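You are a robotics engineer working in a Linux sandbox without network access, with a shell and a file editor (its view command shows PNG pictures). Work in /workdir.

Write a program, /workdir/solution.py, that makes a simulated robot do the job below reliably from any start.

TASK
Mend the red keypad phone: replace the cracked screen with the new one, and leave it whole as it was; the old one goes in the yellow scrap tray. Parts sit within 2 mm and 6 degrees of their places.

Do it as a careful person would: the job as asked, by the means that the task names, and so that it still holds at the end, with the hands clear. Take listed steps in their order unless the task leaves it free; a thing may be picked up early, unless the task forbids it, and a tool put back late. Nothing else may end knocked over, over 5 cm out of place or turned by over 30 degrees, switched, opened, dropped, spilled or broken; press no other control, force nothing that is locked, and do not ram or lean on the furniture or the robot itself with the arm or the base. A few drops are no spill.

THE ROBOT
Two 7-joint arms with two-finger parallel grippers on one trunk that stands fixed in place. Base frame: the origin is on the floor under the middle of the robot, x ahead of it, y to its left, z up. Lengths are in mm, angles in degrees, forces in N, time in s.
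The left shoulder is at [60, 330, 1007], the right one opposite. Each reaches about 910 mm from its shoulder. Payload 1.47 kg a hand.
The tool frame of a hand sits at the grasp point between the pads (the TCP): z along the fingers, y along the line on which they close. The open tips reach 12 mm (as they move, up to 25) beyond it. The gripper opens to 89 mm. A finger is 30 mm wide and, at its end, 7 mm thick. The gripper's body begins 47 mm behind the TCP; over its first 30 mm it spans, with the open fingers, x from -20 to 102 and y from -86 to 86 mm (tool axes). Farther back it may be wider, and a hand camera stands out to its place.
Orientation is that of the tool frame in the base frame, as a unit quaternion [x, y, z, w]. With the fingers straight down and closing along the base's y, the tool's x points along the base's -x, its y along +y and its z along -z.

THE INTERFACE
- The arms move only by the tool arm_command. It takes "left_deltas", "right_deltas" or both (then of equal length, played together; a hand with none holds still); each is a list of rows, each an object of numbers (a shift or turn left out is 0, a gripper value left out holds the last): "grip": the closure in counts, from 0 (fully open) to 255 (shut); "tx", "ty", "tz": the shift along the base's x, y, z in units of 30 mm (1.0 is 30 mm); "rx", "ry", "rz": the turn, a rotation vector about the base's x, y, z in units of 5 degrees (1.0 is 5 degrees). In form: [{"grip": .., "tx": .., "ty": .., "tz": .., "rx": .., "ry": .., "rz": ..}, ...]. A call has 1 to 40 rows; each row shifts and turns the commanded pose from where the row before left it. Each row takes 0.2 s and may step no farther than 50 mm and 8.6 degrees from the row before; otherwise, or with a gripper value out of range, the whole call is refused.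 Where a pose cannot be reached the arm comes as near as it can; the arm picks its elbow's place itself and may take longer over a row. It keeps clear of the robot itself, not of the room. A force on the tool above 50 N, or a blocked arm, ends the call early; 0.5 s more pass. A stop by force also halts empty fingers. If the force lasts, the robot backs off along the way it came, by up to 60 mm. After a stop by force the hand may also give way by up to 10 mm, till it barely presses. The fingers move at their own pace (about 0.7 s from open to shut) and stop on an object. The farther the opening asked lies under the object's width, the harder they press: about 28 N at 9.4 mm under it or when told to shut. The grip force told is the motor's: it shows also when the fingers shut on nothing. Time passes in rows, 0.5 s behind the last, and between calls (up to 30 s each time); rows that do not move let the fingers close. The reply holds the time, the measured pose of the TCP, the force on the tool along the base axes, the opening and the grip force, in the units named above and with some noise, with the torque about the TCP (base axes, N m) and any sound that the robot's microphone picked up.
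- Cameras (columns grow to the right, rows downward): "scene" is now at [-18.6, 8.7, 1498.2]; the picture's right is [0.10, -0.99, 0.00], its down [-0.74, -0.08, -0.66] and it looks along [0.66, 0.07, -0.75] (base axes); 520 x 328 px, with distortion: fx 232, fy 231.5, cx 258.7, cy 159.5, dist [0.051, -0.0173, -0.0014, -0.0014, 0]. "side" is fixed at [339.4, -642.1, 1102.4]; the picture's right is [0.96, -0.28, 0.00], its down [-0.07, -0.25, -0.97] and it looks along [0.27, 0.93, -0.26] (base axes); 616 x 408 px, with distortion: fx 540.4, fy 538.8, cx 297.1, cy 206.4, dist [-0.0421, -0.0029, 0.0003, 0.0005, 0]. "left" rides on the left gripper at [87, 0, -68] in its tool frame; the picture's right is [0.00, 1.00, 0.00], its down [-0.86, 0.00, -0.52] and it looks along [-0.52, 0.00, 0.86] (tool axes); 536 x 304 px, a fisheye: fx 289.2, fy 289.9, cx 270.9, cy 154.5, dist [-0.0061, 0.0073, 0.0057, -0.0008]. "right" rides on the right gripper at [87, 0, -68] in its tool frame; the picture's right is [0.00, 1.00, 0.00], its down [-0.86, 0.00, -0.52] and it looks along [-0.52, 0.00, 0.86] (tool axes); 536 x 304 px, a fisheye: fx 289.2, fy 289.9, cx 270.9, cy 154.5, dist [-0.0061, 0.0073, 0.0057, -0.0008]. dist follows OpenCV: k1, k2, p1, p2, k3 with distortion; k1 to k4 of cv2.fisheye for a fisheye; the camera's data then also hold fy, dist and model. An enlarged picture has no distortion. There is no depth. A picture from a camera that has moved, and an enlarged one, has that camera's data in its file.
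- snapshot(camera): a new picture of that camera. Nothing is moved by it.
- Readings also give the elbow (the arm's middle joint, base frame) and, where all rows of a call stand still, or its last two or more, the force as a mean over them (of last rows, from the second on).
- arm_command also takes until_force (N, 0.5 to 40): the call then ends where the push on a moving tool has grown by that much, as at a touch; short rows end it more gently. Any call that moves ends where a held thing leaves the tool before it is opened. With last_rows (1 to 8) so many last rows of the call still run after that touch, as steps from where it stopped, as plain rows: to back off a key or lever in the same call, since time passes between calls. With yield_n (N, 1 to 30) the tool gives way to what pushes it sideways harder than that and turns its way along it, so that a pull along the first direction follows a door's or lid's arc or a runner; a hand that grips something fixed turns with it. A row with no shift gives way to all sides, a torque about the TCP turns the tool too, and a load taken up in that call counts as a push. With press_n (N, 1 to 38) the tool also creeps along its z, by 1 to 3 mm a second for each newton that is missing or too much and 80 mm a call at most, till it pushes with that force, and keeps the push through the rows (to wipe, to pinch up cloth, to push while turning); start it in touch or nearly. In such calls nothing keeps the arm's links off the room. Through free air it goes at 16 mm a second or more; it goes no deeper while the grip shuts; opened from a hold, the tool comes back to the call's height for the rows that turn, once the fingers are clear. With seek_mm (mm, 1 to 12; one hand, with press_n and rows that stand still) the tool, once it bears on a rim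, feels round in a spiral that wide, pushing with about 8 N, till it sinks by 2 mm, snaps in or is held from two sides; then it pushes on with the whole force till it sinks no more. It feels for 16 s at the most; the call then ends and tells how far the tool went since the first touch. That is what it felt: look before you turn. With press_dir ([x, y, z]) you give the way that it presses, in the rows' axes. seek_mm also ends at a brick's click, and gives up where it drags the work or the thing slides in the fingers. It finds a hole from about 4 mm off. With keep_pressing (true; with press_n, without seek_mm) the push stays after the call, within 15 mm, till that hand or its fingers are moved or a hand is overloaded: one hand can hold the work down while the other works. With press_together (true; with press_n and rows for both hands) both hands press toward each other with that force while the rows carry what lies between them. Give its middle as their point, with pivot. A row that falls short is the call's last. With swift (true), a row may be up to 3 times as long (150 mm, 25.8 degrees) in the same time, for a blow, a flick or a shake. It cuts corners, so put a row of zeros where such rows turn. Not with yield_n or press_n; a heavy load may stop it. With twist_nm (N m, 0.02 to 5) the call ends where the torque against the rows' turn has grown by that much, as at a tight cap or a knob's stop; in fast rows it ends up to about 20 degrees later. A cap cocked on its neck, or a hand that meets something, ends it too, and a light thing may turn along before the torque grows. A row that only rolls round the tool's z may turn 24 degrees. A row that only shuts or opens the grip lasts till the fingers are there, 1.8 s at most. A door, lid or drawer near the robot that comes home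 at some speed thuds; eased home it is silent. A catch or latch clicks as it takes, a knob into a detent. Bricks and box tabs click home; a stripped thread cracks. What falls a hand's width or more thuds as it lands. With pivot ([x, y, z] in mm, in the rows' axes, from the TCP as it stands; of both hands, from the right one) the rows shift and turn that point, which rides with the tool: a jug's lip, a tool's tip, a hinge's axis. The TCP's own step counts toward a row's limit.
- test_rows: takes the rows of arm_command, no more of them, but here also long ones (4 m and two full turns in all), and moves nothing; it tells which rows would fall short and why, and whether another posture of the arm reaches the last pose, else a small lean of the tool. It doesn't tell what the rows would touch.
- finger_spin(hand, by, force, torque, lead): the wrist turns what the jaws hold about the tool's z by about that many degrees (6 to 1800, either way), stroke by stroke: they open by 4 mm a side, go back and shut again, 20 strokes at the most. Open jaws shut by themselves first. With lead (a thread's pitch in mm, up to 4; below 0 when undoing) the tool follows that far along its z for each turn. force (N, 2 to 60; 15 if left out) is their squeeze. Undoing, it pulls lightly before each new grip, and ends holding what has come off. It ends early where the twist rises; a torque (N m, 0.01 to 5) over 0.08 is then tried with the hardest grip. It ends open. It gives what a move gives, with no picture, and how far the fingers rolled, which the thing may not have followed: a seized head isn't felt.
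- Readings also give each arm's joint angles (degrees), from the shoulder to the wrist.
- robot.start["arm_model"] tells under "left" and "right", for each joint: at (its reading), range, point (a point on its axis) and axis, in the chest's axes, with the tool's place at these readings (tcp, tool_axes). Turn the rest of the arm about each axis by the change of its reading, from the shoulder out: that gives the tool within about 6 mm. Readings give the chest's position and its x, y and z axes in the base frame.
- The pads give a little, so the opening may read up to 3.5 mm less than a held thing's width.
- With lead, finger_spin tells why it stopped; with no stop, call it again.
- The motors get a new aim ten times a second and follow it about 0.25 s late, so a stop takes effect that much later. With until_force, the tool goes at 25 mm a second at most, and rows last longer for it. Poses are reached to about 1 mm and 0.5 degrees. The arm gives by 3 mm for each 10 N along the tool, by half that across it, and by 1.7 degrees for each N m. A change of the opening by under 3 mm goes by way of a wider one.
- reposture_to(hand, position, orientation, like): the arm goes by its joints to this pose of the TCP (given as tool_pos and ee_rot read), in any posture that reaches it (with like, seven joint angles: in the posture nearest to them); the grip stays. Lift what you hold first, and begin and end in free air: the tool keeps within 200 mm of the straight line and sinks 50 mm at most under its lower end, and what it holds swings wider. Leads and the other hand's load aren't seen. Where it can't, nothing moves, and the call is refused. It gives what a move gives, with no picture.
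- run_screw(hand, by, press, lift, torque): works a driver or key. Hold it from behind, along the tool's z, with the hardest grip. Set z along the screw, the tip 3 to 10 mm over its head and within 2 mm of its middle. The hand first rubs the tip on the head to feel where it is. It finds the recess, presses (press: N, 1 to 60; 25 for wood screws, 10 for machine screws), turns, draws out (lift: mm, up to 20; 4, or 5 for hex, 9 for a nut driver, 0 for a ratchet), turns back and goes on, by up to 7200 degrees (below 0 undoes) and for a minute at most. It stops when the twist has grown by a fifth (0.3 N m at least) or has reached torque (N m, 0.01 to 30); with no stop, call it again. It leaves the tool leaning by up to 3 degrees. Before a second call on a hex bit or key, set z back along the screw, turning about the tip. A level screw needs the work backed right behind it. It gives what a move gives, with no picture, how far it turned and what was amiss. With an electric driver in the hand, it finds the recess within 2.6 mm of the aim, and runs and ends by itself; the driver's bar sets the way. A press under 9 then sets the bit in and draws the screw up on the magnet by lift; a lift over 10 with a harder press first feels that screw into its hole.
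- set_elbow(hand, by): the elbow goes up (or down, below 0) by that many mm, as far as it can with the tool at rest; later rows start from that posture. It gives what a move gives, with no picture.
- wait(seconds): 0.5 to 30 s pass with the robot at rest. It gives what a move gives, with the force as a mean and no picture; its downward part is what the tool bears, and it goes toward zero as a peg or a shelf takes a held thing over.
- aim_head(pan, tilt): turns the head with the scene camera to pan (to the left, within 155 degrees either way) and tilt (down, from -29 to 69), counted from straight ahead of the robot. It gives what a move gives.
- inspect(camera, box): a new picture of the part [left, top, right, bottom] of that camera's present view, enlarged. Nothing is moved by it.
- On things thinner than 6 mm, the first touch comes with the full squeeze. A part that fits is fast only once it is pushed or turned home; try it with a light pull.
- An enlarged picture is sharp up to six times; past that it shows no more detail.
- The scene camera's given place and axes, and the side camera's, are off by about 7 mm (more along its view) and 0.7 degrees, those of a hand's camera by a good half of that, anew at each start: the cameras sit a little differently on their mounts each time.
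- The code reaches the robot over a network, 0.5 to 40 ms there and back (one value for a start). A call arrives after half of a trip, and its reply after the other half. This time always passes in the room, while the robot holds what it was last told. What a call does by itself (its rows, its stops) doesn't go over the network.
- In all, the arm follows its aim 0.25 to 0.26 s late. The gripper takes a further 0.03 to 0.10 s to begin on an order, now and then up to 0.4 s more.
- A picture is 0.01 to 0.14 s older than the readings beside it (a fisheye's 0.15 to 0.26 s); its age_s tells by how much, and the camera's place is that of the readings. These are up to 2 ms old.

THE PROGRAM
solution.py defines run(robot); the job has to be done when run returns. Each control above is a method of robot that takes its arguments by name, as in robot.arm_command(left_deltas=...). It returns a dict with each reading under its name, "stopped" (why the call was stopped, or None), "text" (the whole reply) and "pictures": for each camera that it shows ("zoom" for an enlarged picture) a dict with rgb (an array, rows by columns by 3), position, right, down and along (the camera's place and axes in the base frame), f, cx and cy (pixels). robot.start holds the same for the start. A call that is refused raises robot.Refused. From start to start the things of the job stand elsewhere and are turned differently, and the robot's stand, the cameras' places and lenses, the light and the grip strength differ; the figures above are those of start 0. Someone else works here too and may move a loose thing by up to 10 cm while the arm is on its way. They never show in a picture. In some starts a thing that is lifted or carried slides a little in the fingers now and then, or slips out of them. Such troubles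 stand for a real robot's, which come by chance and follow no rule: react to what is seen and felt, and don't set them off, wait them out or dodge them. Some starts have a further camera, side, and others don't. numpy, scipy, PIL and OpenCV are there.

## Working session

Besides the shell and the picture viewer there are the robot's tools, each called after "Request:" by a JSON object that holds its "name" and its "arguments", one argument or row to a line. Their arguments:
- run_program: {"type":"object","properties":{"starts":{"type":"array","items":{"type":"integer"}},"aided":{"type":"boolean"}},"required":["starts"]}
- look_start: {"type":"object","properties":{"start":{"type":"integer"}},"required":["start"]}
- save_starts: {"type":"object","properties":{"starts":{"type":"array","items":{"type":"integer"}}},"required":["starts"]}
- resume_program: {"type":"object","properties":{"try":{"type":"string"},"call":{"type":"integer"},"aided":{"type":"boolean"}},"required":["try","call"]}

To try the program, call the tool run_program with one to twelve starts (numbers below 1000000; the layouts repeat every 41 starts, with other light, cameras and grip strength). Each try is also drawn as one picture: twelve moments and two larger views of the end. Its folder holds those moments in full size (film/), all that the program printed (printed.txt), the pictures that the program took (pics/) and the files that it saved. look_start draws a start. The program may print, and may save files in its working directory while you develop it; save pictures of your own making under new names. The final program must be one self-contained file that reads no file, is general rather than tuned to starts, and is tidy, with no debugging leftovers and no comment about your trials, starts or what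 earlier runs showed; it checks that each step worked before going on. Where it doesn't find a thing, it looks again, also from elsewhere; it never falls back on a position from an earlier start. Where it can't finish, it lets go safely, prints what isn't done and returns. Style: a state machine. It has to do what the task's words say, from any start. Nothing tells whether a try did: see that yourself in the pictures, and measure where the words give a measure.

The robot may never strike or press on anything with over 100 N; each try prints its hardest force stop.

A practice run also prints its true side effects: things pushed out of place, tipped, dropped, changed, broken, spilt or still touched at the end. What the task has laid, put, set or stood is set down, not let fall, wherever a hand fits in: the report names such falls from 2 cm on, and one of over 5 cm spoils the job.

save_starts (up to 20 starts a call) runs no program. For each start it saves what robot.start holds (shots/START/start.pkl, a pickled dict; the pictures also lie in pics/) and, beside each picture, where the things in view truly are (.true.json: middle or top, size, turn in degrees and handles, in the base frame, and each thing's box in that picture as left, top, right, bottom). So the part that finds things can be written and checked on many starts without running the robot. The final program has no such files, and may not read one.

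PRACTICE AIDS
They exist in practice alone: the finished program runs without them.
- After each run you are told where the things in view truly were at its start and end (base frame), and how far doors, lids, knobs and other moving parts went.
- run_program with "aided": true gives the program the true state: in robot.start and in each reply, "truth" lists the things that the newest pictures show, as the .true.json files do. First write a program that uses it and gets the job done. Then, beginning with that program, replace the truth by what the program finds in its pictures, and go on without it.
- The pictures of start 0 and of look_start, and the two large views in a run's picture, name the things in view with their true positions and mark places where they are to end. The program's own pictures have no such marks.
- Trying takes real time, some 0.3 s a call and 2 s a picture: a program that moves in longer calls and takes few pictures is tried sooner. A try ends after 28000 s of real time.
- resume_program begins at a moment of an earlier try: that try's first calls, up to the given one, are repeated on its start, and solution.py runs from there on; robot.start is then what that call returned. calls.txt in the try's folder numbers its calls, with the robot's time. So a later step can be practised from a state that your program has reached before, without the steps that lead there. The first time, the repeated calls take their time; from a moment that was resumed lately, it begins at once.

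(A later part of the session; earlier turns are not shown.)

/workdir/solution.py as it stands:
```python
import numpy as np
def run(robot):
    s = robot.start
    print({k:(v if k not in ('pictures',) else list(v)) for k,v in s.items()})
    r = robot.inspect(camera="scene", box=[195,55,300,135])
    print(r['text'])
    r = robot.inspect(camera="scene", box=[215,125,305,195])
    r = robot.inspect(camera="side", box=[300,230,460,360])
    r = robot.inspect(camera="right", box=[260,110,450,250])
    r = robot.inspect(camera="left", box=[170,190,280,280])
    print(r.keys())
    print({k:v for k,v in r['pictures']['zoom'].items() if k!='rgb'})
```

View /workdir/pics/ov0.png

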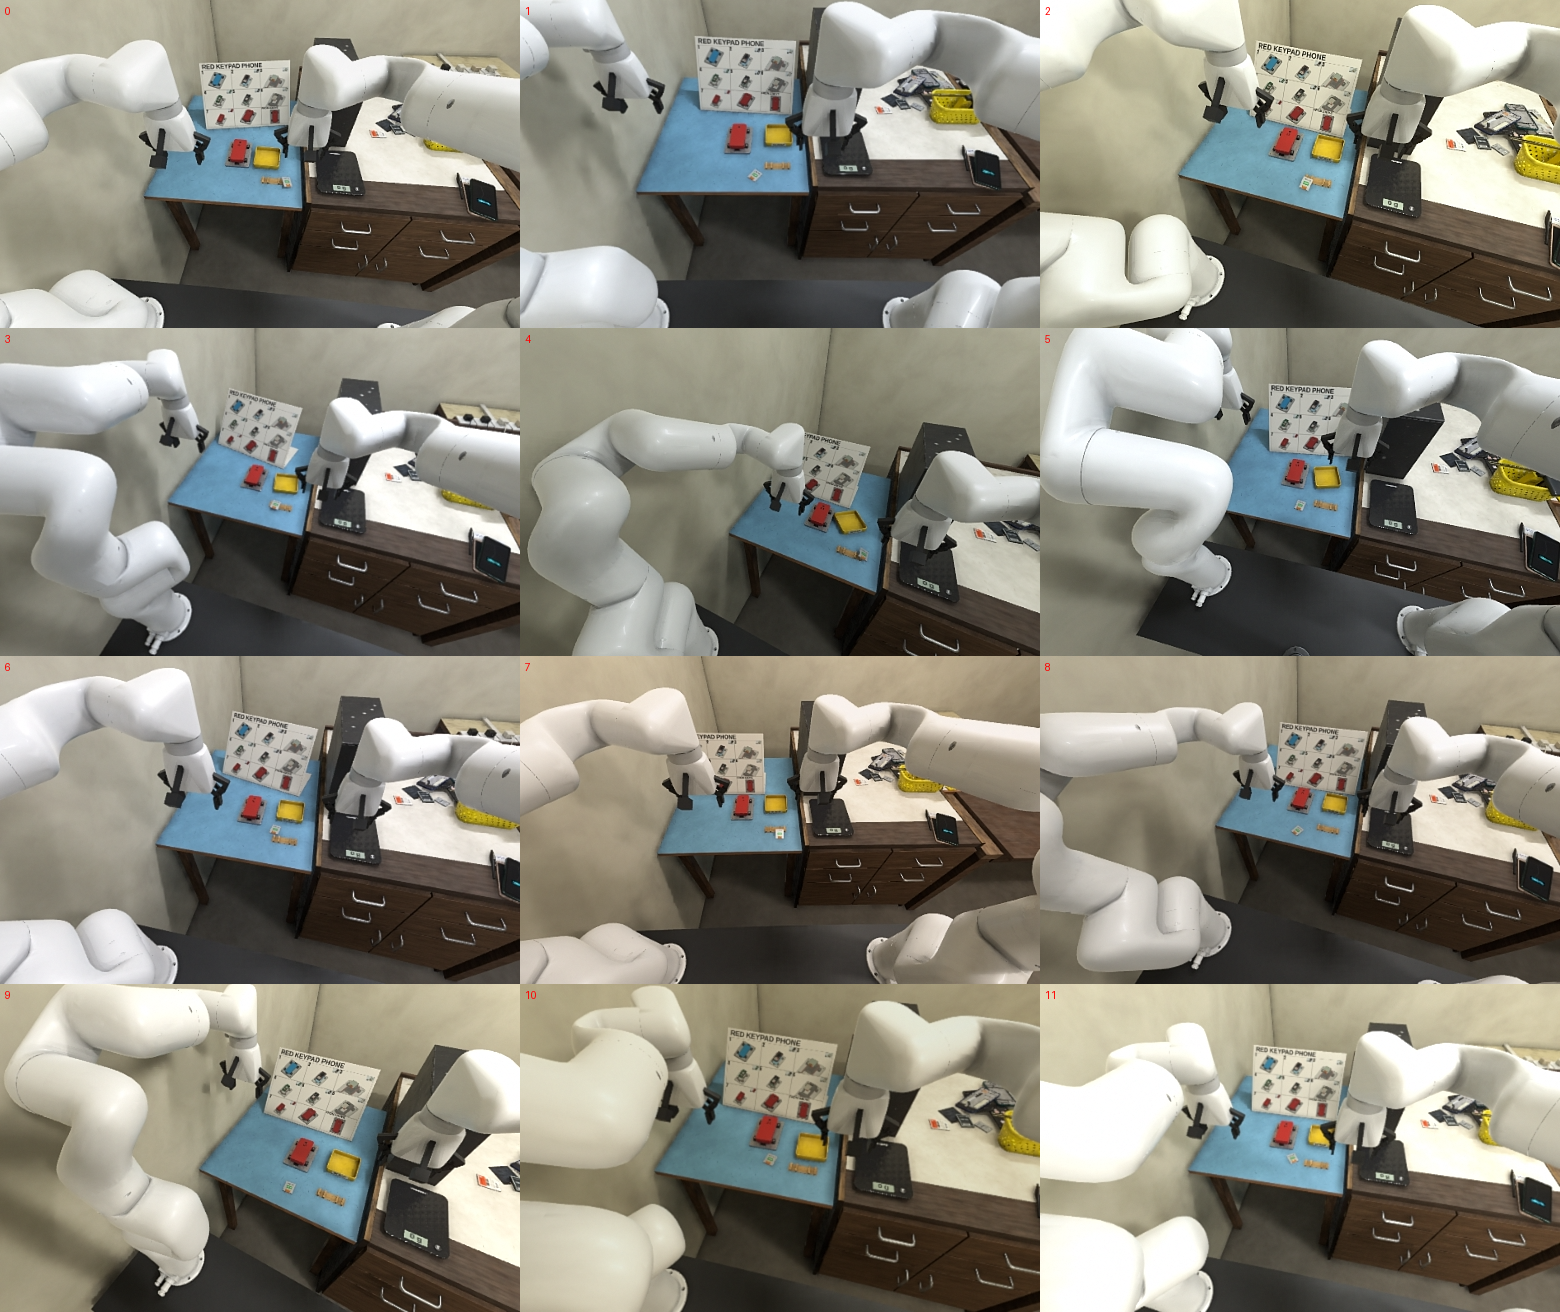

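View /workdir/pics/ov1.png

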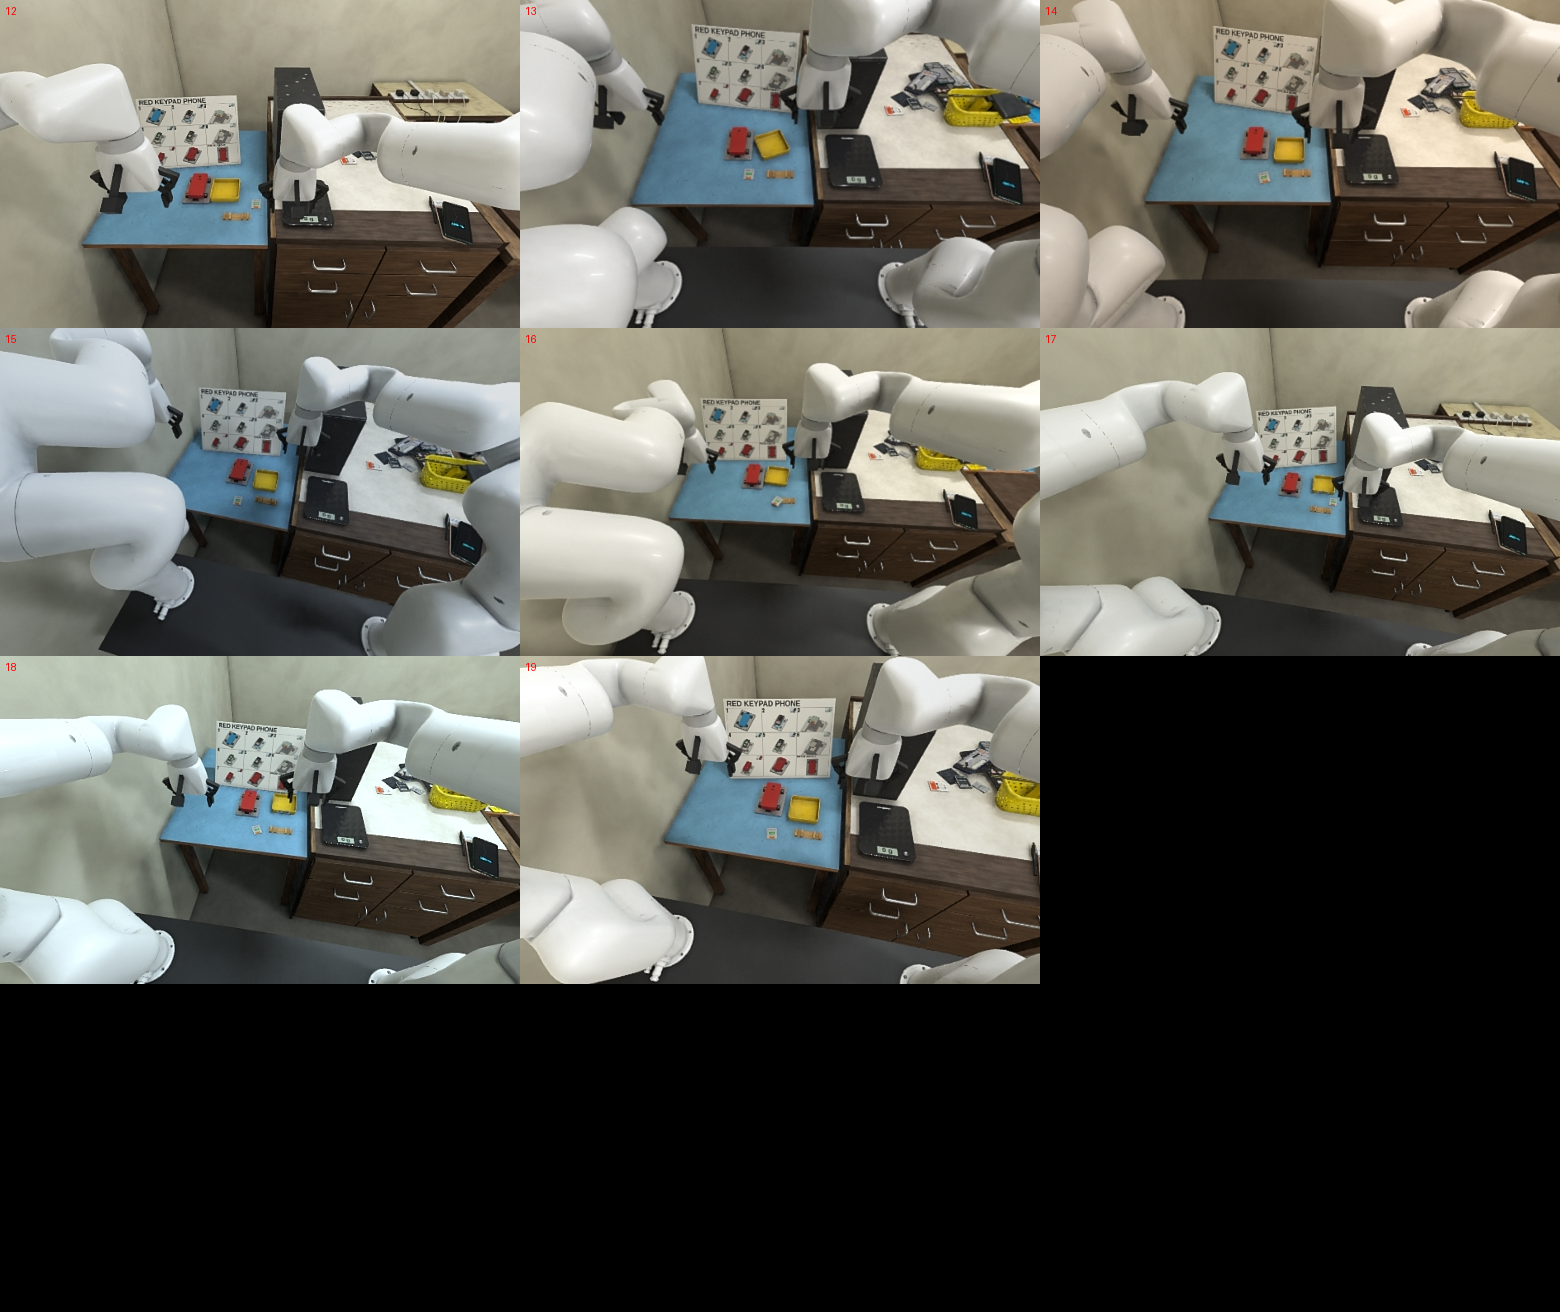

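```bash
cd /workdir; mkdir -p dev; cat > dev/lib.py <<'EOF'
import numpy as np, cv2, pickle
from scipy.spatial.transform import Rotation as Rot
np.set_printoptions(precision=2, suppress=True, linewidth=160)

def down(yaw=0.0, pitch=0.0, roll=0.0):
    """Fingers down; yaw about base z; pitch>0 points fingers forward."""
    return Rot.from_euler('z', yaw, degrees=True) * Rot.from_euler('y', -pitch, degrees=True) * Rot.from_euler('x', roll, degrees=True) * Rot.from_quat([0,1,0,0])

class Arm:
    def __init__(s, robot, hand):
        s.robot, s.hand = robot, hand
        s.take(robot.start)
        s.sync()
    def take(s, r):
        h = s.hand
        s.r = r
        if h+'_tool_pos' in r:
            s.p = np.array(r[h+'_tool_pos'], float); s.R = Rot.from_quat(r[h+'_ee_rot'])
            s.f = np.array(r[h+'_contact_force'], float); s.w = r[h+'_width']
            s.tq = np.array(r[h+'_wrist_torque'], float)
        return r
    def sync(s):
        s.cp, s.cR = s.p.copy(), s.R
    def rows(s, p=None, R=None, step=40., turn=8., grip=None, n=None):
        p = s.cp if p is None else np.array(p, float)
        R = s.cR if R is None else R
        d = p - s.cp; rv = np.degrees((R*s.cR.inv()).as_rotvec())
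        if n is None: n = max(1, int(np.ceil(np.linalg.norm(d)/step)), int(np.ceil(np.linalg.norm(rv)/turn)))
        row = dict(zip(('tx','ty','tz','rx','ry','rz'), [float(v) for v in (*(d/n/30), *(rv/n/5))]))
        if grip is not None: row['grip'] = grip
        s.cp, s.cR = p, R
        return [dict(row) for _ in range(n)]
    def send(s, rows, log=True, **kw):
        for i in range(0, len(rows), 40):
            r = s.take(s.robot.arm_command(**{s.hand+'_deltas': rows[i:i+40]}, **kw))
            if r['stopped']:
                s.sync(); break
        if log: s.log()
        return r
    def log(s, tag=''):
        r = s.r
        extra = [l for l in r['text'].split('\n') if not l.startswith(('left_','right_','time_s','chest','head'))]
        print(tag, 't=%.1f'%r.get('time_s',-1), s.hand[0], 'p', s.p, 'cmd', s.cp, 'eul', (s.R*Rot.from_quat([0,1,0,0]).inv()).as_euler('ZYX', degrees=True), 'F', s.f, 'T', s.tq, 'w', s.w, 'gf', r.get(s.hand+'_gripper_force'), r['stopped'] or '', extra or '')
    def go(s, p=None, R=None, step=40., turn=8., grip=None, n=None, **kw):
        return s.send(s.rows(p, R, step, turn, grip, n), **kw)
    def by(s, d, **kw):
        return s.go(s.cp+np.array(d, float), **kw)
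    def grip(s, c, n=1):
        return s.send([{'grip': c} for _ in range(n)])
    def look(s, box=None):
        if box is None:
            r = s.robot.snapshot(camera=s.hand); return r['pictures'][s.hand]
        r = s.robot.inspect(camera=s.hand, box=[int(v) for v in box]); s.lr = r; return r['pictures']['zoom']
    def zoom_at(s, P, half):
        Rm = s.R.as_matrix(); c = s.p + Rm@np.array([87,0,-68.])
        v = Rm.T@(np.array(P)-c)
        x, y, z = v[1], -0.857*v[0]-0.515*v[2], -0.515*v[0]+0.857*v[2]
        th = np.arctan2(np.hypot(x,y), z); k = th/max(np.hypot(x,y),1e-9)
        u, w = 270.9+289.2*k*x, 154.5+289.9*k*y
        hx = half; hy = half*304/536
        return s.look([max(0,u-hx), max(0,w-hy), min(536,u+hx), min(304,w+hy)])
def counts(width): return int(round(np.clip(255*(1-width/89.), 0, 255)))
def truth(r, name):
    for t in r.get('truth', []):
        if t['name']==name and 'centre' in t: return t
def ptruth(r):
    for t in r.get('truth', []):
        if not any(k in t['name'] for k in ('drawer','scale','leaflet')): print('   T', t)
EOF
cat > dev/e1.py <<'EOF'
def run(robot):
    L = Arm(robot,'left')
    r = L.go([640,180,1000], down(0,40))
    print(r['text']); print(list(r['pictures']))
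    L.look()
    r = robot.snapshot(camera='left'); ptruth(r); print(r['truth'])
    for j in range(3):
        for i in range(3):
            pass
    L.look([100,0,440,193])
    L.look([0,0,536,304])
EOF
cat > mk.sh <<'EOF'
#!/bin/bash
cd /workdir; cat dev/lib.py "$@" > solution.py
EOF
chmod +x mk.sh; ./mk.sh dev/e1.py
```

```text
(no output)
```

Request:
{"name": "run_program", "arguments": {
  "starts": [0],
  "aided": true
}}

```text
start 0: the program ran to its end; ended at 2 s after 5 calls; force stops 0; side effects: none; picture: runs/003_start0/film.png
truly, at the start (base frame, mm): new screen middle [560.0, -54.0, 749.0], turned -73.0 degrees; red front shell middle [700.0, 160.0, 760.0], turned -90.0 degrees; red battery cover middle [700.0, 160.0, 768.0], turned -90.0 degrees; yellow scrap tray top [681.0, 33.0, 744.0], turned 88.0 degrees; kitchen scale middle [600.0, -250.0, 787.0], turned -90.0 degrees; kitchen scale tare button middle [514.0, -305.0, 797.0], slid to -0.0 (shut 0.0, open 2.0); yellow scrap tray middle [681.0, 33.0, 752.0], turned 88.0 degrees
truly, at the end (base frame, mm): new screen middle [560.0, -54.0, 749.0], turned -73.0 degrees; red front shell middle [700.0, 160.0, 760.0], turned -90.0 degrees; red battery cover middle [700.0, 160.0, 768.0], turned -90.0 degrees; yellow scrap tray top [681.0, 33.0, 744.0], turned 88.0 degrees; yellow scrap tray middle [681.0, 33.0, 752.0], turned 88.0 degrees; kitchen scale middle [600.0, -250.0, 787.0], turned -90.0 degrees; kitchen scale tare button middle [514.0, -305.0, 797.0], slid to -0.0 (shut 0.0, open 2.0); phone leaflet middle [985.0, 157.0, 873.0], turned -80.0 degrees
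truly, parts that move: kitchen scale tare button slides from 0 (shut) to 2 (open) mm: -0 at the start, -0 to -0 on the way, -0 at the end
.0]
left_width: 89.0
left_gripper_force: 0.1
left_joint angles: [16.9, 3.9, -2.2, 122.5, -32.2, 17.5, -137.3]
left_elbow: [131.7, 310.7, 1294.2]
right_tool_pos: [456.5, -76.3, 1028.0]
right_ee_rot: [0.0, 1.0, 0.0, 0.0]
right_contact_force: [-0.1, -0.7, -0.4]
right_wrist_torque: [-0.02, 0.02, -0.03]
right_width: 89.0
right_gripper_force: 0.0
right_joint angles: [28.6, -1.6, 4.0, 108.6, 0.1, 72.9, -147.4]
right_elbow: [96.6, -305.8, 1300.4]
left joints allow a turn about the tool's z of: [40.0, -310.0]
chest position: [0.1, -0.0, 1007.1]
chest axes: [[1.0, 0.0, 0.0], [0.0, 1.0, 0.0], [0.0, 0.0, 1.0]]
head pan, tilt: [5.9, 48.4]
[]
   T {'name': 'new screen', 'centre': [560.0, -54.0, 749.0], 'size': [36.0, 44.0, 5.0], 'yaw': -73.0, 'tilt': 17, 'foot_top_z': [740.0, 758.0]}
   T {'name': 'red front shell', 'centre': [700.0, 160.0, 760.0], 'size': [54.0, 120.0, 11.0], 'yaw': -90.0, 'tilt': 0, 'foot_top_z': [754.0, 765.0]}
   T {'name': 'red battery cover', 'centre': [700.0, 160.0, 768.0], 'size': [59.0, 125.0, 19.0], 'yaw': -90.0, 'tilt': 0, 'foot_top_z': [759.0, 777.0]}
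   T {'name': 'yellow scrap tray', 'top': [681.0, 33.0, 744.0], 'size': [100.0, 100.0], 'yaw': 88.0}
   T {'name': 'yellow scrap tray', 'centre': [681.0, 33.0, 752.0], 'size': [110.0, 110.0, 25.0], 'yaw': 88.0, 'tilt': 0, 'foot_top_z': [740.0, 765.0]}
[{'name': 'new screen', 'centre': [560.0, -54.0, 749.0], 'size': [36.0, 44.0, 5.0], 'yaw': -73.0, 'tilt': 17, 'foot_top_z': [740.0, 758.0]}, {'name': 'red front shell', 'centre': [700.0, 160.0, 760.0], 'size': [54.0, 120.0, 11.0], 'yaw': -90.0, 'tilt': 0, 'foot_top_z': [754.0, 765.0]}, {'name': 'red battery cover', 'centre': [700.0, 160.0, 768.0], 'size': [59.0, 125.0, 19.0], 'yaw': -90.0, 'tilt': 0, 'foot_top_z': [759.0, 777.0]}, {'name': 'yellow scrap tray', 'top': [681.0, 33.0, 744.0], 'size': [100.0, 100.0], 'yaw': 88.0}, {'name': 'yellow scrap tray', 'centre': [681.0, 33.0, 752.0], 'size': [110.0, 110.0, 25.0], 'yaw': 88.0, 'tilt': 0, 'foot_top_z': [740.0, 765.0]}, {'name': 'kitchen scale', 'centre': [600.0, -250.0, 787.0], 'size': [170.0, 220.0, 18.0], 'yaw': -90.0, 'tilt': 0, 'foot_top_z': [778.0, 796.0]}, {'name': 'kitchen scale tare button', 'centre': [514.0, -305.0, 797.0], 'handles': [[514.0, -305.0, 799.0]], 'moves': 'slides', 'axis': [0.0, 0.0, -1.0], 'now': -0.0, 'shut_open': [0.0, 2.0]}, {'name': 'phone leaflet', 'centre': [985.0, 157.0, 873.0], 'size': [420.0, 193.0, 265.0], 'yaw': -80.0, 'tilt': 0, 'foot_top_z': [740.0, 1005.0]}]
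```

```bash
cd /workdir; ls runs/003_start0/pics; head -c 1200 runs/003_start0/printed.txt; cat runs/003_start0/pics/00[2345]*.json
```

```text
000_left.json
000_left.png
000_right.json
000_right.png
000_scene.json
000_scene.png
000_side.json
000_side.png
002_left.json
002_left.png
003_left.json
003_left.png
004_zoom.json
004_zoom.png
005_zoom.json
005_zoom.png
 t=2.0 l p [ 641.7  177.9 1000.5] cmd [ 640.  180. 1000.] eul [  0.19 -39.62  -0.19] F [ 0.2  0.  -0.2] T [0.   0.04 0.  ] w 89.0 gf 0.1  ["left joints allow a turn about the tool's z of: [40.0, -310.0]"]
time_s: 2.0
left_tool_pos: [641.7, 177.9, 1000.5]
left_ee_rot: [-0.001, 0.941, -0.001, 0.339]
left_contact_force: [0.2, 0.0, -0.2]
left_wrist_torque: [0.0, 0.04, 0.0]
left_width: 89.0
left_gripper_force: 0.1
left_joint angles: [16.9, 3.9, -2.2, 122.5, -32.2, 17.5, -137.3]
left_elbow: [131.7, 310.7, 1294.2]
right_tool_pos: [456.5, -76.3, 1028.0]
right_ee_rot: [0.0, 1.0, 0.0, 0.0]
right_contact_force: [-0.1, -0.7, -0.4]
right_wrist_torque: [-0.02, 0.02, -0.03]
right_width: 89.0
right_gripper_force: 0.0
right_joint angles: [28.6, -1.6, 4.0, 108.6, 0.1, 72.9, -147.4]
right_elbow: [96.6, -305.8, 1300.4]
left joints allow a turn about the tool's z of: [40.0, -310.0]
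chest position: [0.1, -0.0, 1007.1]
chest axes: [[1.0, 0.0, 0.0], [0.0, 1.0, 0.0], [0.0, 0.0, 1.0]]
head pan, tilt: [5.9, 48.4]
[]
   T {'name': 'new screen', 'centre': [560.0, -54.0, 749.0], 'size': [36.0, 44.0, 5.0], 'yaw': -73.0, 'tilt': 17, 'foot_top_z': [740.0, 758.0]}
   T {'name': 'red front shell', 'centre': [700.0, {"position": [530.7, 179.2, 997.5], "right": [-0.0026, 1.0, -0.0021], "down": [0.3307, 0.0028, 0.9437], "along": [0.9437, 0.0018, -0.3307], "f": 289.2, "cx": 270.9, "cy": 154.5, "fy": 289.9, "dist": [-0.0061, 0.0073, 0.0057, -0.0008], "model": "fisheye", "age_s": 0.249}{"position": [530.6, 179.2, 997.4], "right": [-0.0024, 1.0, -0.0022], "down": [0.3307, 0.0029, 0.9437], "along": [0.9437, 0.0016, -0.3307], "f": 289.2, "cx": 270.9, "cy": 154.5, "fy": 289.9, "dist": [-0.0061, 0.0073, 0.0057, -0.0008], "model": "fisheye", "age_s": 0.236}{"position": [530.6, 179.2, 997.3], "right": [-0.0023, 1.0, -0.0023], "down": [0.3307, 0.0029, 0.9437], "along": [0.9437, 0.0015, -0.3307], "f": 356.2, "cx": 269.7, "cy": 362.4, "age_s": 0.256}{"position": [530.4, 179.2, 997.1], "right": [-0.0021, 1.0, -0.0023], "down": [0.3308, 0.0028, 0.9436], "along": [0.9436, 0.0013, -0.3308], "f": 173.5, "cx": 273.6, "cy": 271.1, "age_s": 0.252}
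```

View /workdir/runs/003_start0/pics/003_zoom.png

```text
The path /workdir/runs/003_start0/pics/003_zoom.png does not exist. Please provide a valid path.
```

View /workdir/runs/003_start0/pics/004_zoom.png

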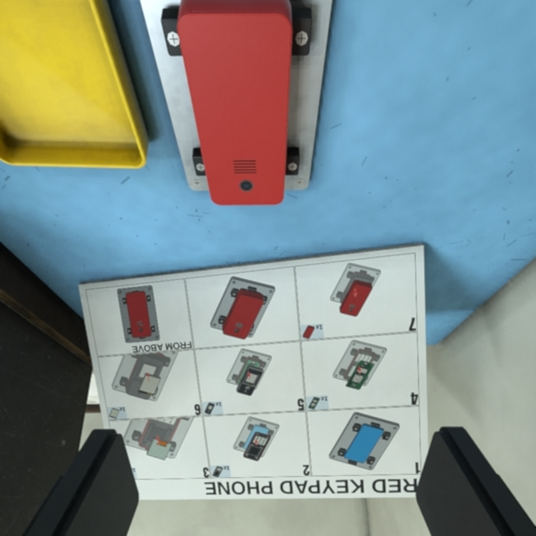

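View /workdir/runs/003_start0/pics/003_left.png

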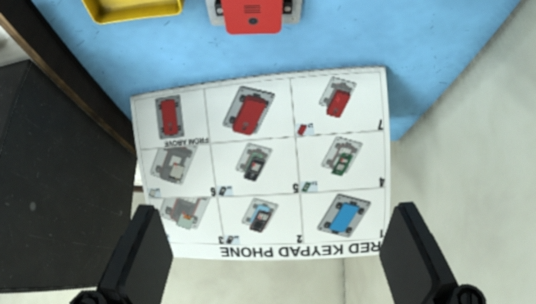

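```bash
cd /workdir; cat > dev/e1.py <<'EOF'
def run(robot):
    L = Arm(robot,'left')
    r = L.go([640,180,1000], down(0,40))
    for (u,v) in [(345,217),(262,217),(185,212),(340,158),(255,162),(172,165),(338,98),(250,108),(168,116)]:
        L.look([u-42,v-42,u+42,v+42])
EOF
./mk.sh dev/e1.py
cat > mont.py <<'EOF'
import sys, glob
from PIL import Image, ImageDraw
# usage: mont.py out cols size rot files...
out, cols, size, rot = sys.argv[1], int(sys.argv[2]), int(sys.argv[3]), int(sys.argv[4])
fs = sys.argv[5:]
ims=[]
for f in fs:
    im=Image.open(f).convert('RGB').rotate(rot, expand=True)
    k=size/im.width
    im=im.resize((size,int(im.height*k)), Image.LANCZOS)
    ImageDraw.Draw(im).text((4,4),'/'.join(f.split('/')[-3::2]),fill=(255,0,255))
    ims.append(im)
h=max(i.height for i in ims)
M=Image.new('RGB',(cols*size,h*((len(ims)+cols-1)//cols)))
for i,im in enumerate(ims): M.paste(im,((i%cols)*size,(i//cols)*h))
M.save(out)
EOF
```

```text
(no output)
```

Request:
{"name": "run_program", "arguments": {
  "starts": [0]
}}

```text
start 0: the program ran to its end; ended at 2 s after 10 calls; force stops 0; side effects: none; picture: runs/004_start0/film.png
truly, at the start (base frame, mm): new screen middle [560.0, -54.0, 749.0], turned -73.0 degrees; red front shell middle [700.0, 160.0, 760.0], turned -90.0 degrees; red battery cover middle [700.0, 160.0, 768.0], turned -90.0 degrees; yellow scrap tray top [681.0, 33.0, 744.0], turned 88.0 degrees; kitchen scale middle [600.0, -250.0, 787.0], turned -90.0 degrees; kitchen scale tare button middle [514.0, -305.0, 797.0], slid to -0.0 (shut 0.0, open 2.0); yellow scrap tray middle [681.0, 33.0, 752.0], turned 88.0 degrees
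truly, at the end (base frame, mm): new screen middle [560.0, -54.0, 749.0], turned -73.0 degrees; red front shell middle [700.0, 160.0, 760.0], turned -90.0 degrees; red battery cover middle [700.0, 160.0, 768.0], turned -90.0 degrees; yellow scrap tray top [681.0, 33.0, 744.0], turned 88.0 degrees; yellow scrap tray middle [681.0, 33.0, 752.0], turned 88.0 degrees; kitchen scale middle [600.0, -250.0, 787.0], turned -90.0 degrees; kitchen scale tare button middle [514.0, -305.0, 797.0], slid to -0.0 (shut 0.0, open 2.0); phone leaflet middle [985.0, 157.0, 873.0], turned -80.0 degrees
truly, parts that move: kitchen scale tare button slides from 0 (shut) to 2 (open) mm: -0 at the start, -0 to -0 on the way, -0 at the end
 t=1.9 l p [ 641.9  178.5 1000.6] cmd [ 640.  180. 1000.] eul [  0.42 -39.99  -0.15] F [ 0.1 -0.1 -0.2] T [0.01 0.04 0.  ] w 89.0 gf 0.1  ["left joints allow a turn about the tool's z of: [40.0, -310.0]"]
```

```bash
cd /workdir; python3 mont.py pics/m.png 3 536 180 runs/004_start0/pics/*zoom.png
```

```text
(no output)
```

View /workdir/pics/m.png

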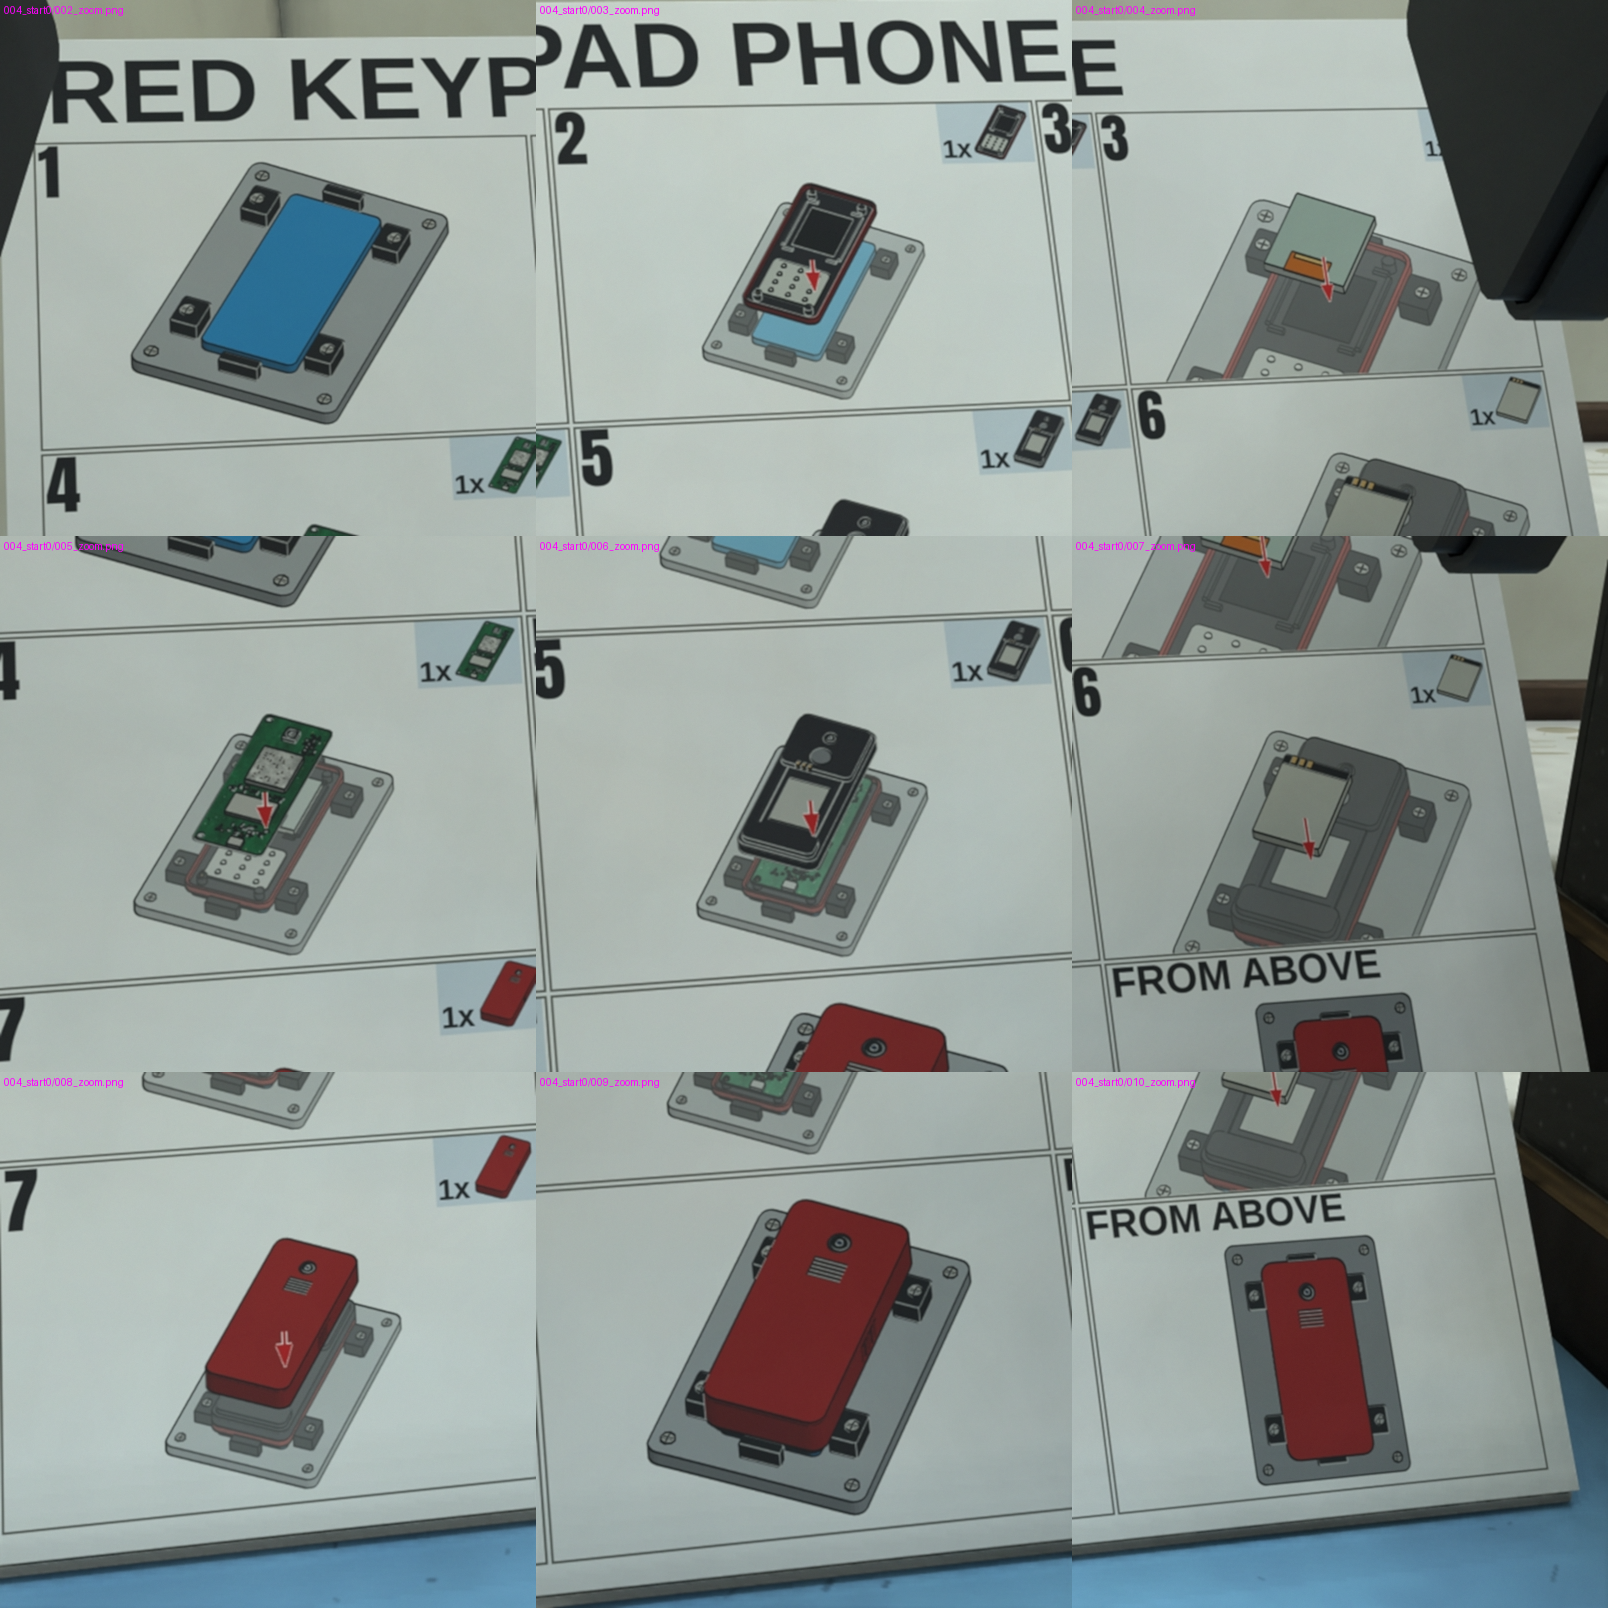

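```bash
cd /workdir; cat > dev/e1.py <<'EOF'
def run(robot):
    L = Arm(robot,'left')
    L.go([650,300,790], down(0,0))
    for c in (0,40,70,100,130,160,200,255):
        L.grip(c,3)
        L.go([650,300,770])
        L.go([650,300,745], step=1.0, until_force=3)
        L.take(robot.wait(seconds=0.5)); L.log('  TOUCH c=%d'%c)
        L.go([650,300,775])
        if c in (0,70,130): L.look()
EOF
./mk.sh dev/e1.py
```

```text
(no output)
```

Request:
{"name": "run_program", "arguments": {
  "starts": [0],
  "aided": true
}}

```text
start 0: the program ran to its end; ended at 56 s after 44 calls; force stops 0; side effects: none; picture: runs/005_start0/film.png
truly, at the start (base frame, mm): new screen middle [560.0, -54.0, 749.0], turned -73.0 degrees; red front shell middle [700.0, 160.0, 760.0], turned -90.0 degrees; red battery cover middle [700.0, 160.0, 768.0], turned -90.0 degrees; yellow scrap tray top [681.0, 33.0, 744.0], turned 88.0 degrees; kitchen scale middle [600.0, -250.0, 787.0], turned -90.0 degrees; kitchen scale tare button middle [514.0, -305.0, 797.0], slid to -0.0 (shut 0.0, open 2.0); yellow scrap tray middle [681.0, 33.0, 752.0], turned 88.0 degrees
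truly, at the end (base frame, mm): new screen middle [560.0, -54.0, 749.0], turned -73.0 degrees; red front shell middle [700.0, 160.0, 760.0], turned -90.0 degrees; red battery cover middle [700.0, 160.0, 768.0], turned -90.0 degrees; yellow scrap tray top [681.0, 33.0, 744.0], turned 88.0 degrees; yellow scrap tray middle [681.0, 33.0, 752.0], turned 88.0 degrees; kitchen scale middle [600.0, -250.0, 787.0], turned -90.0 degrees; kitchen scale tare button middle [514.0, -305.0, 797.0], slid to -0.0 (shut 0.0, open 2.0); phone leaflet middle [985.0, 157.0, 873.0], turned -80.0 degrees
truly, parts that move: kitchen scale tare button slides from 0 (shut) to 2 (open) mm: -0 at the start, -0 to -0 on the way, -0 at the end
1 l p [649.9 300.1 774.8] cmd [650. 300. 775.] eul [0.   0.11 0.  ] F [-0.2 -0.2  0.1] T [0.   0.03 0.01] w 19.0 gf 0.1  ["left joints allow a turn about the tool's z of: [30.0, -360.0]"]
 t=46.8 l p [650.  300.1 770.4] cmd [650. 300. 770.] eul [0.   0.11 0.  ] F [-0.7 -0.1 -0.5] T [-0.01  0.   -0.05] w 19.0 gf 0.0  ["left joints allow a turn about the tool's z of: [30.0, -360.0]"]
 t=48.7 l p [649.1 300.  765.4] cmd [649.1 300.  765.4] eul [0.   0.11 0.  ] F [ 0.2 -0.3  0.4] T [0.   0.01 0.03] w 19.0 gf 0.0 stopped in row 7 (left hand): the force on the tool changed by as much as was asked; the commanded pose now lies on the row's line, as far along as the tool got ["left joints allow a turn about the tool's z of: [30.0, -360.0]", "stopped in row 7 (left hand): the force on the tool changed by as much as was asked; the commanded pose now lies on the row's line, as far along as the tool got"]
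  TOUCH c=200 t=49.7 l p [649.2 300.1 765.4] cmd [649.1 300.  765.4] eul [0.   0.11 0.  ] F [ 0.  -0.2  0.7] T [0.01 0.03 0.  ] w 19.0 gf 0.1  
 t=50.4 l p [649.9 300.8 774.4] cmd [650. 300. 775.] eul [0.   0.11 0.  ] F [-0.7  1.3  0. ] T [-0.03  0.01 -0.02] w 19.0 gf 0.0  ["left joints allow a turn about the tool's z of: [30.0, -360.0]"]
 t=51.8 l p [649.8 299.8 774.3] cmd [650. 300. 775.] eul [0.   0.11 0.  ] F [-0.6  1.  -0.1] T [ 0.01  0.03 -0.01] w 0.0 gf 23.1  ["left joints allow a turn about the tool's z of: [30.0, -360.0]"]
 t=52.5 l p [650.1 299.8 770.4] cmd [650. 300. 770.] eul [0.   0.11 0.  ] F [-0.1  0.5 -0.4] T [0.01 0.01 0.01] w 0.0 gf 22.2  ["left joints allow a turn about the tool's z of: [30.0, -360.0]"]
 t=54.5 l p [650.1 300.5 764.4] cmd [650.1 300.5 764.4] eul [0.   0.11 0.  ] F [0.8 1.3 1. ] T [ 0.   -0.01 -0.01] w 0.0 gf 23.0 stopped in row 8 (left hand): the force on the tool changed by as much as was asked; the commanded pose now lies on the row's line, as far along as the tool got ["left joints allow a turn about the tool's z of: [30.0, -360.0]", "stopped in row 8 (left hand): the force on the tool changed by as much as was asked; the commanded pose now lies on the row's line, as far along as the tool got"]
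  TOUCH c=255 t=55.5 l p [650.2 300.5 764.4] cmd [650.1 300.5 764.4] eul [0.   0.11 0.  ] F [-0.6  0.1  0.5] T [0.   0.03 0.  ] w 0.0 gf 22.3  
 t=56.4 l p [649.2 300.  775.3] cmd [650. 300. 775.] eul [0.   0.11 0.  ] F [-0.2  0.5 -0.3] T [-0.02  0.    0.04] w 0.0 gf 22.4  ["left joints allow a turn about the tool's z of: [30.0, -360.0]"]
```

```bash
cd /workdir; cat runs/005_start0/printed.txt | sed 's/"left joints allow[^"]*"//' | cut -c1-260
```

```text
 t=3.3 l p [648.8 300.5 789.5] cmd [650. 300. 790.] eul [0. 0. 0.] F [-0.1  0.3  0.1] T [ 0.    0.   -0.02] w 89.0 gf 0.0  []
 t=5.2 l p [648.8 300.5 788.3] cmd [650. 300. 790.] eul [0. 0. 0.] F [ 0.3  0.4 -0.1] T [-0.01 -0.02 -0.02] w 89.0 gf 0.1  []
 t=6.0 l p [648.5 299.5 768.5] cmd [650. 300. 770.] eul [0. 0. 0.] F [-0.7 -0.6 -0.1] T [-0.02  0.04  0.  ] w 89.0 gf 0.1  []
 t=10.5 l p [649.9 300.  752.2] cmd [649.9 300.  752.2] eul [0. 0. 0.] F [0.7 0.6 0.7] T [0.02 0.03 0.01] w 89.0 gf 0.1 stopped in row 19 (left hand): the force on the tool changed by as much as was asked; the commanded pose now lies on the row's line, as far 
  TOUCH c=0 t=11.5 l p [650.  300.  752.2] cmd [649.9 300.  752.2] eul [0. 0. 0.] F [ 0.5 -0.6  0.3] T [ 0.01  0.02 -0.02] w 89.0 gf 0.1  
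 t=12.3 l p [649.4 300.2 774.7] cmd [650. 300. 775.] eul [0. 0. 0.] F [-0.6  0.5  0.8] T [-0.01 -0.01  0.  ] w 89.0 gf 0.1  []
 t=13.7 l p [649.3 300.2 774.7] cmd [650. 300. 775.] eul [0. 0. 0.] F [-0.3  0.7 -0.2] T [0.01 0.03 0.  ] w 74.7 gf 0.1  []
 t=14.4 l p [649.6 300.  770.4] cmd [650. 300. 770.] eul [0. 0. 0.] F [-0.1  0.4 -0.6] T [-0.01  0.02  0.01] w 74.7 gf 0.0  []
 t=18.0 l p [649.6 300.3 757.4] cmd [649.6 300.3 757.4] eul [0. 0. 0.] F [-0.5 -0.5  1. ] T [ 0.01 -0.03  0.02] w 74.7 gf 0.4 stopped in row 15 (left hand): the force on the tool changed by as much as was asked; the commanded pose now lies on the row's line, a
  TOUCH c=40 t=19.0 l p [649.6 300.3 757.4] cmd [649.6 300.3 757.4] eul [0. 0. 0.] F [-0.3  0.3  1.2] T [ 0.    0.   -0.03] w 74.7 gf 0.1  
 t=19.9 l p [650.5 300.1 775. ] cmd [650. 300. 775.] eul [0. 0. 0.] F [-0.7 -1.1 -0.1] T [ 0.02 -0.04  0.  ] w 74.7 gf 0.0  []
 t=21.2 l p [650.5 300.  775. ] cmd [650. 300. 775.] eul [0. 0. 0.] F [0.1 0.1 0. ] T [ 0.01 -0.02 -0.01] w 64.7 gf 0.0  []
 t=21.9 l p [649.5 299.7 770.5] cmd [650. 300. 770.] eul [0. 0. 0.] F [-0.4 -0.3  0.4] T [ 0.01  0.03 -0.01] w 64.7 gf 0.0  []
 t=24.6 l p [650.9 299.8 760.1] cmd [650.9 299.8 760.1] eul [0. 0. 0.] F [-0.2 -0.3  0.9] T [-0.01 -0.02 -0.01] w 64.7 gf 0.4 stopped in row 11 (left hand): the force on the tool changed by as much as was asked; the commanded pose now lies on the row's line, a
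  TOUCH c=70 t=25.6 l p [650.8 299.8 760.1] cmd [650.9 299.8 760.1] eul [0. 0. 0.] F [-0.7  0.7  0.7] T [ 0.   -0.01 -0.01] w 64.7 gf 0.2  
 t=26.3 l p [648.7 300.5 774.3] cmd [650. 300. 775.] eul [0. 0. 0.] F [ 0.2 -0.1 -0.6] T [-0.01 -0.02  0.01] w 64.7 gf 0.0  []
 t=27.6 l p [649.1 300.4 774.7] cmd [650. 300. 775.] eul [0. 0. 0.] F [-0.2 -0.3 -0.1] T [ 0.   -0.01  0.04] w 54.0 gf 0.1  []
 t=28.4 l p [649.8 300.1 769.7] cmd [650. 300. 770.] eul [0. 0. 0.] F [-0.3  0.2 -0.1] T [ 0.01  0.03 -0.04] w 54.0 gf 0.1  []
 t=31.2 l p [648.9 300.  762.3] cmd [648.9 300.  762.3] eul [0. 0. 0.] F [-0.2 -0.2  0.8] T [-0.01  0.03  0.04] w 54.0 gf 0.4 stopped in row 11 (left hand): the force on the tool changed by as much as was asked; the commanded pose now lies on the row's line, a
  TOUCH c=100 t=32.2 l p [648.9 300.  762.3] cmd [648.9 300.  762.3] eul [0. 0. 0.] F [-0.1  0.6  0.8] T [0.   0.05 0.03] w 54.0 gf 0.2  
 t=32.9 l p [650.2 300.2 775. ] cmd [650. 300. 775.] eul [0. 0. 0.] F [0.6 0.  0.3] T [ 0.   -0.01  0.01] w 54.0 gf 0.1  []
 t=34.2 l p [650.2 300.2 775. ] cmd [650. 300. 775.] eul [0. 0. 0.] F [ 0.7  0.6 -0.9] T [-0.02  0.01 -0.03] w 43.9 gf 0.0  []
 t=34.9 l p [650.8 300.2 769.8] cmd [650. 300. 770.] eul [0. 0. 0.] F [-0.2 -0.2 -0.2] T [-0.01 -0.02 -0.04] w 43.9 gf 0.0  []
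 t=37.0 l p [650.8 300.  763.6] cmd [650.8 300.  763.6] eul [0. 0. 0.] F [0.6 0.7 0.6] T [ 0.04  0.   -0.03] w 43.9 gf 0.0 stopped in row 8 (left hand): the force on the tool changed by as much as was asked; the commanded pose now lies on the row's line, as fa
  TOUCH c=130 t=38.0 l p [650.8 300.  763.6] cmd [650.8 300.  763.6] eul [0. 0. 0.] F [-0.2  0.4 -0.4] T [-0.03  0.   -0.03] w 43.9 gf 0.1  
 t=38.7 l p [649.2 300.2 774.9] cmd [650. 300. 775.] eul [0. 0. 0.] F [-0.1  0.4  1. ] T [ 0.03  0.01 -0.01] w 43.9 gf 0.0  []
 t=40.0 l p [649.2 300.2 774.9] cmd [650. 300. 775.] eul [0. 0. 0.] F [ 0.3 -0.3 -0.7] T [ 0.04 -0.01 -0.03] w 32.6 gf 0.1  []
 t=40.7 l p [649.3 300.  770.9] cmd [650. 300. 770.] eul [0. 0. 0.] F [-0.1  0.4  0.1] T [0.04 0.01 0.02] w 32.6 gf 0.1  []
 t=42.9 l p [650.5 299.9 764.7] cmd [650.5 299.9 764.7] eul [0. 0. 0.] F [-0.2  0.2 -0.3] T [ 0.02 -0.05 -0.02] w 32.6 gf 0.0 stopped in row 8 (left hand): the force on the tool changed by as much as was asked; the commanded pose now lies on the row's line, as
  TOUCH c=160 t=43.9 l p [650.4 299.9 764.7] cmd [650.5 299.9 764.7] eul [0. 0. 0.] F [ 0.   0.1 -0.3] T [-0.01 -0.01 -0.01] w 32.6 gf 0.0  
 t=44.8 l p [649.8 300.  774.8] cmd [650. 300. 775.] eul [0.   0.11 0.  ] F [ 0.2  0.4 -0.2] T [ 0.    0.02 -0.01] w 32.6 gf 0.0  []
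 t=46.1 l p [649.9 300.1 774.8] cmd [650. 300. 775.] eul [0.   0.11 0.  ] F [-0.2 -0.2  0.1] T [0.   0.03 0.01] w 19.0 gf 0.1  []
 t=46.8 l p [650.  300.1 770.4] cmd [650. 300. 770.] eul [0.   0.11 0.  ] F [-0.7 -0.1 -0.5] T [-0.01  0.   -0.05] w 19.0 gf 0.0  []
 t=48.7 l p [649.1 300.  765.4] cmd [649.1 300.  765.4] eul [0.   0.11 0.  ] F [ 0.2 -0.3  0.4] T [0.   0.01 0.03] w 19.0 gf 0.0 stopped in row 7 (left hand): the force on the tool changed by as much as was asked; the commanded pose now lies on the row's line,
  TOUCH c=200 t=49.7 l p [649.2 300.1 765.4] cmd [649.1 300.  765.4] eul [0.   0.11 0.  ] F [ 0.  -0.2  0.7] T [0.01 0.03 0.  ] w 19.0 gf 0.1  
 t=50.4 l p [649.9 300.8 774.4] cmd [650. 300. 775.] eul [0.   0.11 0.  ] F [-0.7  1.3  0. ] T [-0.03  0.01 -0.02] w 19.0 gf 0.0  []
 t=51.8 l p [649.8 299.8 774.3] cmd [650. 300. 775.] eul [0.   0.11 0.  ] F [-0.6  1.  -0.1] T [ 0.01  0.03 -0.01] w 0.0 gf 23.1  []
 t=52.5 l p [650.1 299.8 770.4] cmd [650. 300. 770.] eul [0.   0.11 0.  ] F [-0.1  0.5 -0.4] T [0.01 0.01 0.01] w 0.0 gf 22.2  []
 t=54.5 l p [650.1 300.5 764.4] cmd [650.1 300.5 764.4] eul [0.   0.11 0.  ] F [0.8 1.3 1. ] T [ 0.   -0.01 -0.01] w 0.0 gf 23.0 stopped in row 8 (left hand): the force on the tool changed by as much as was asked; the commanded pose now lies on the row's line,
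  TOUCH c=255 t=55.5 l p [650.2 300.5 764.4] cmd [650.1 300.5 764.4] eul [0.   0.11 0.  ] F [-0.6  0.1  0.5] T [0.   0.03 0.  ] w 0.0 gf 22.3  
 t=56.4 l p [649.2 300.  775.3] cmd [650. 300. 775.] eul [0.   0.11 0.  ] F [-0.2  0.5 -0.3] T [-0.02  0.    0.04] w 0.0 gf 22.4  []
```

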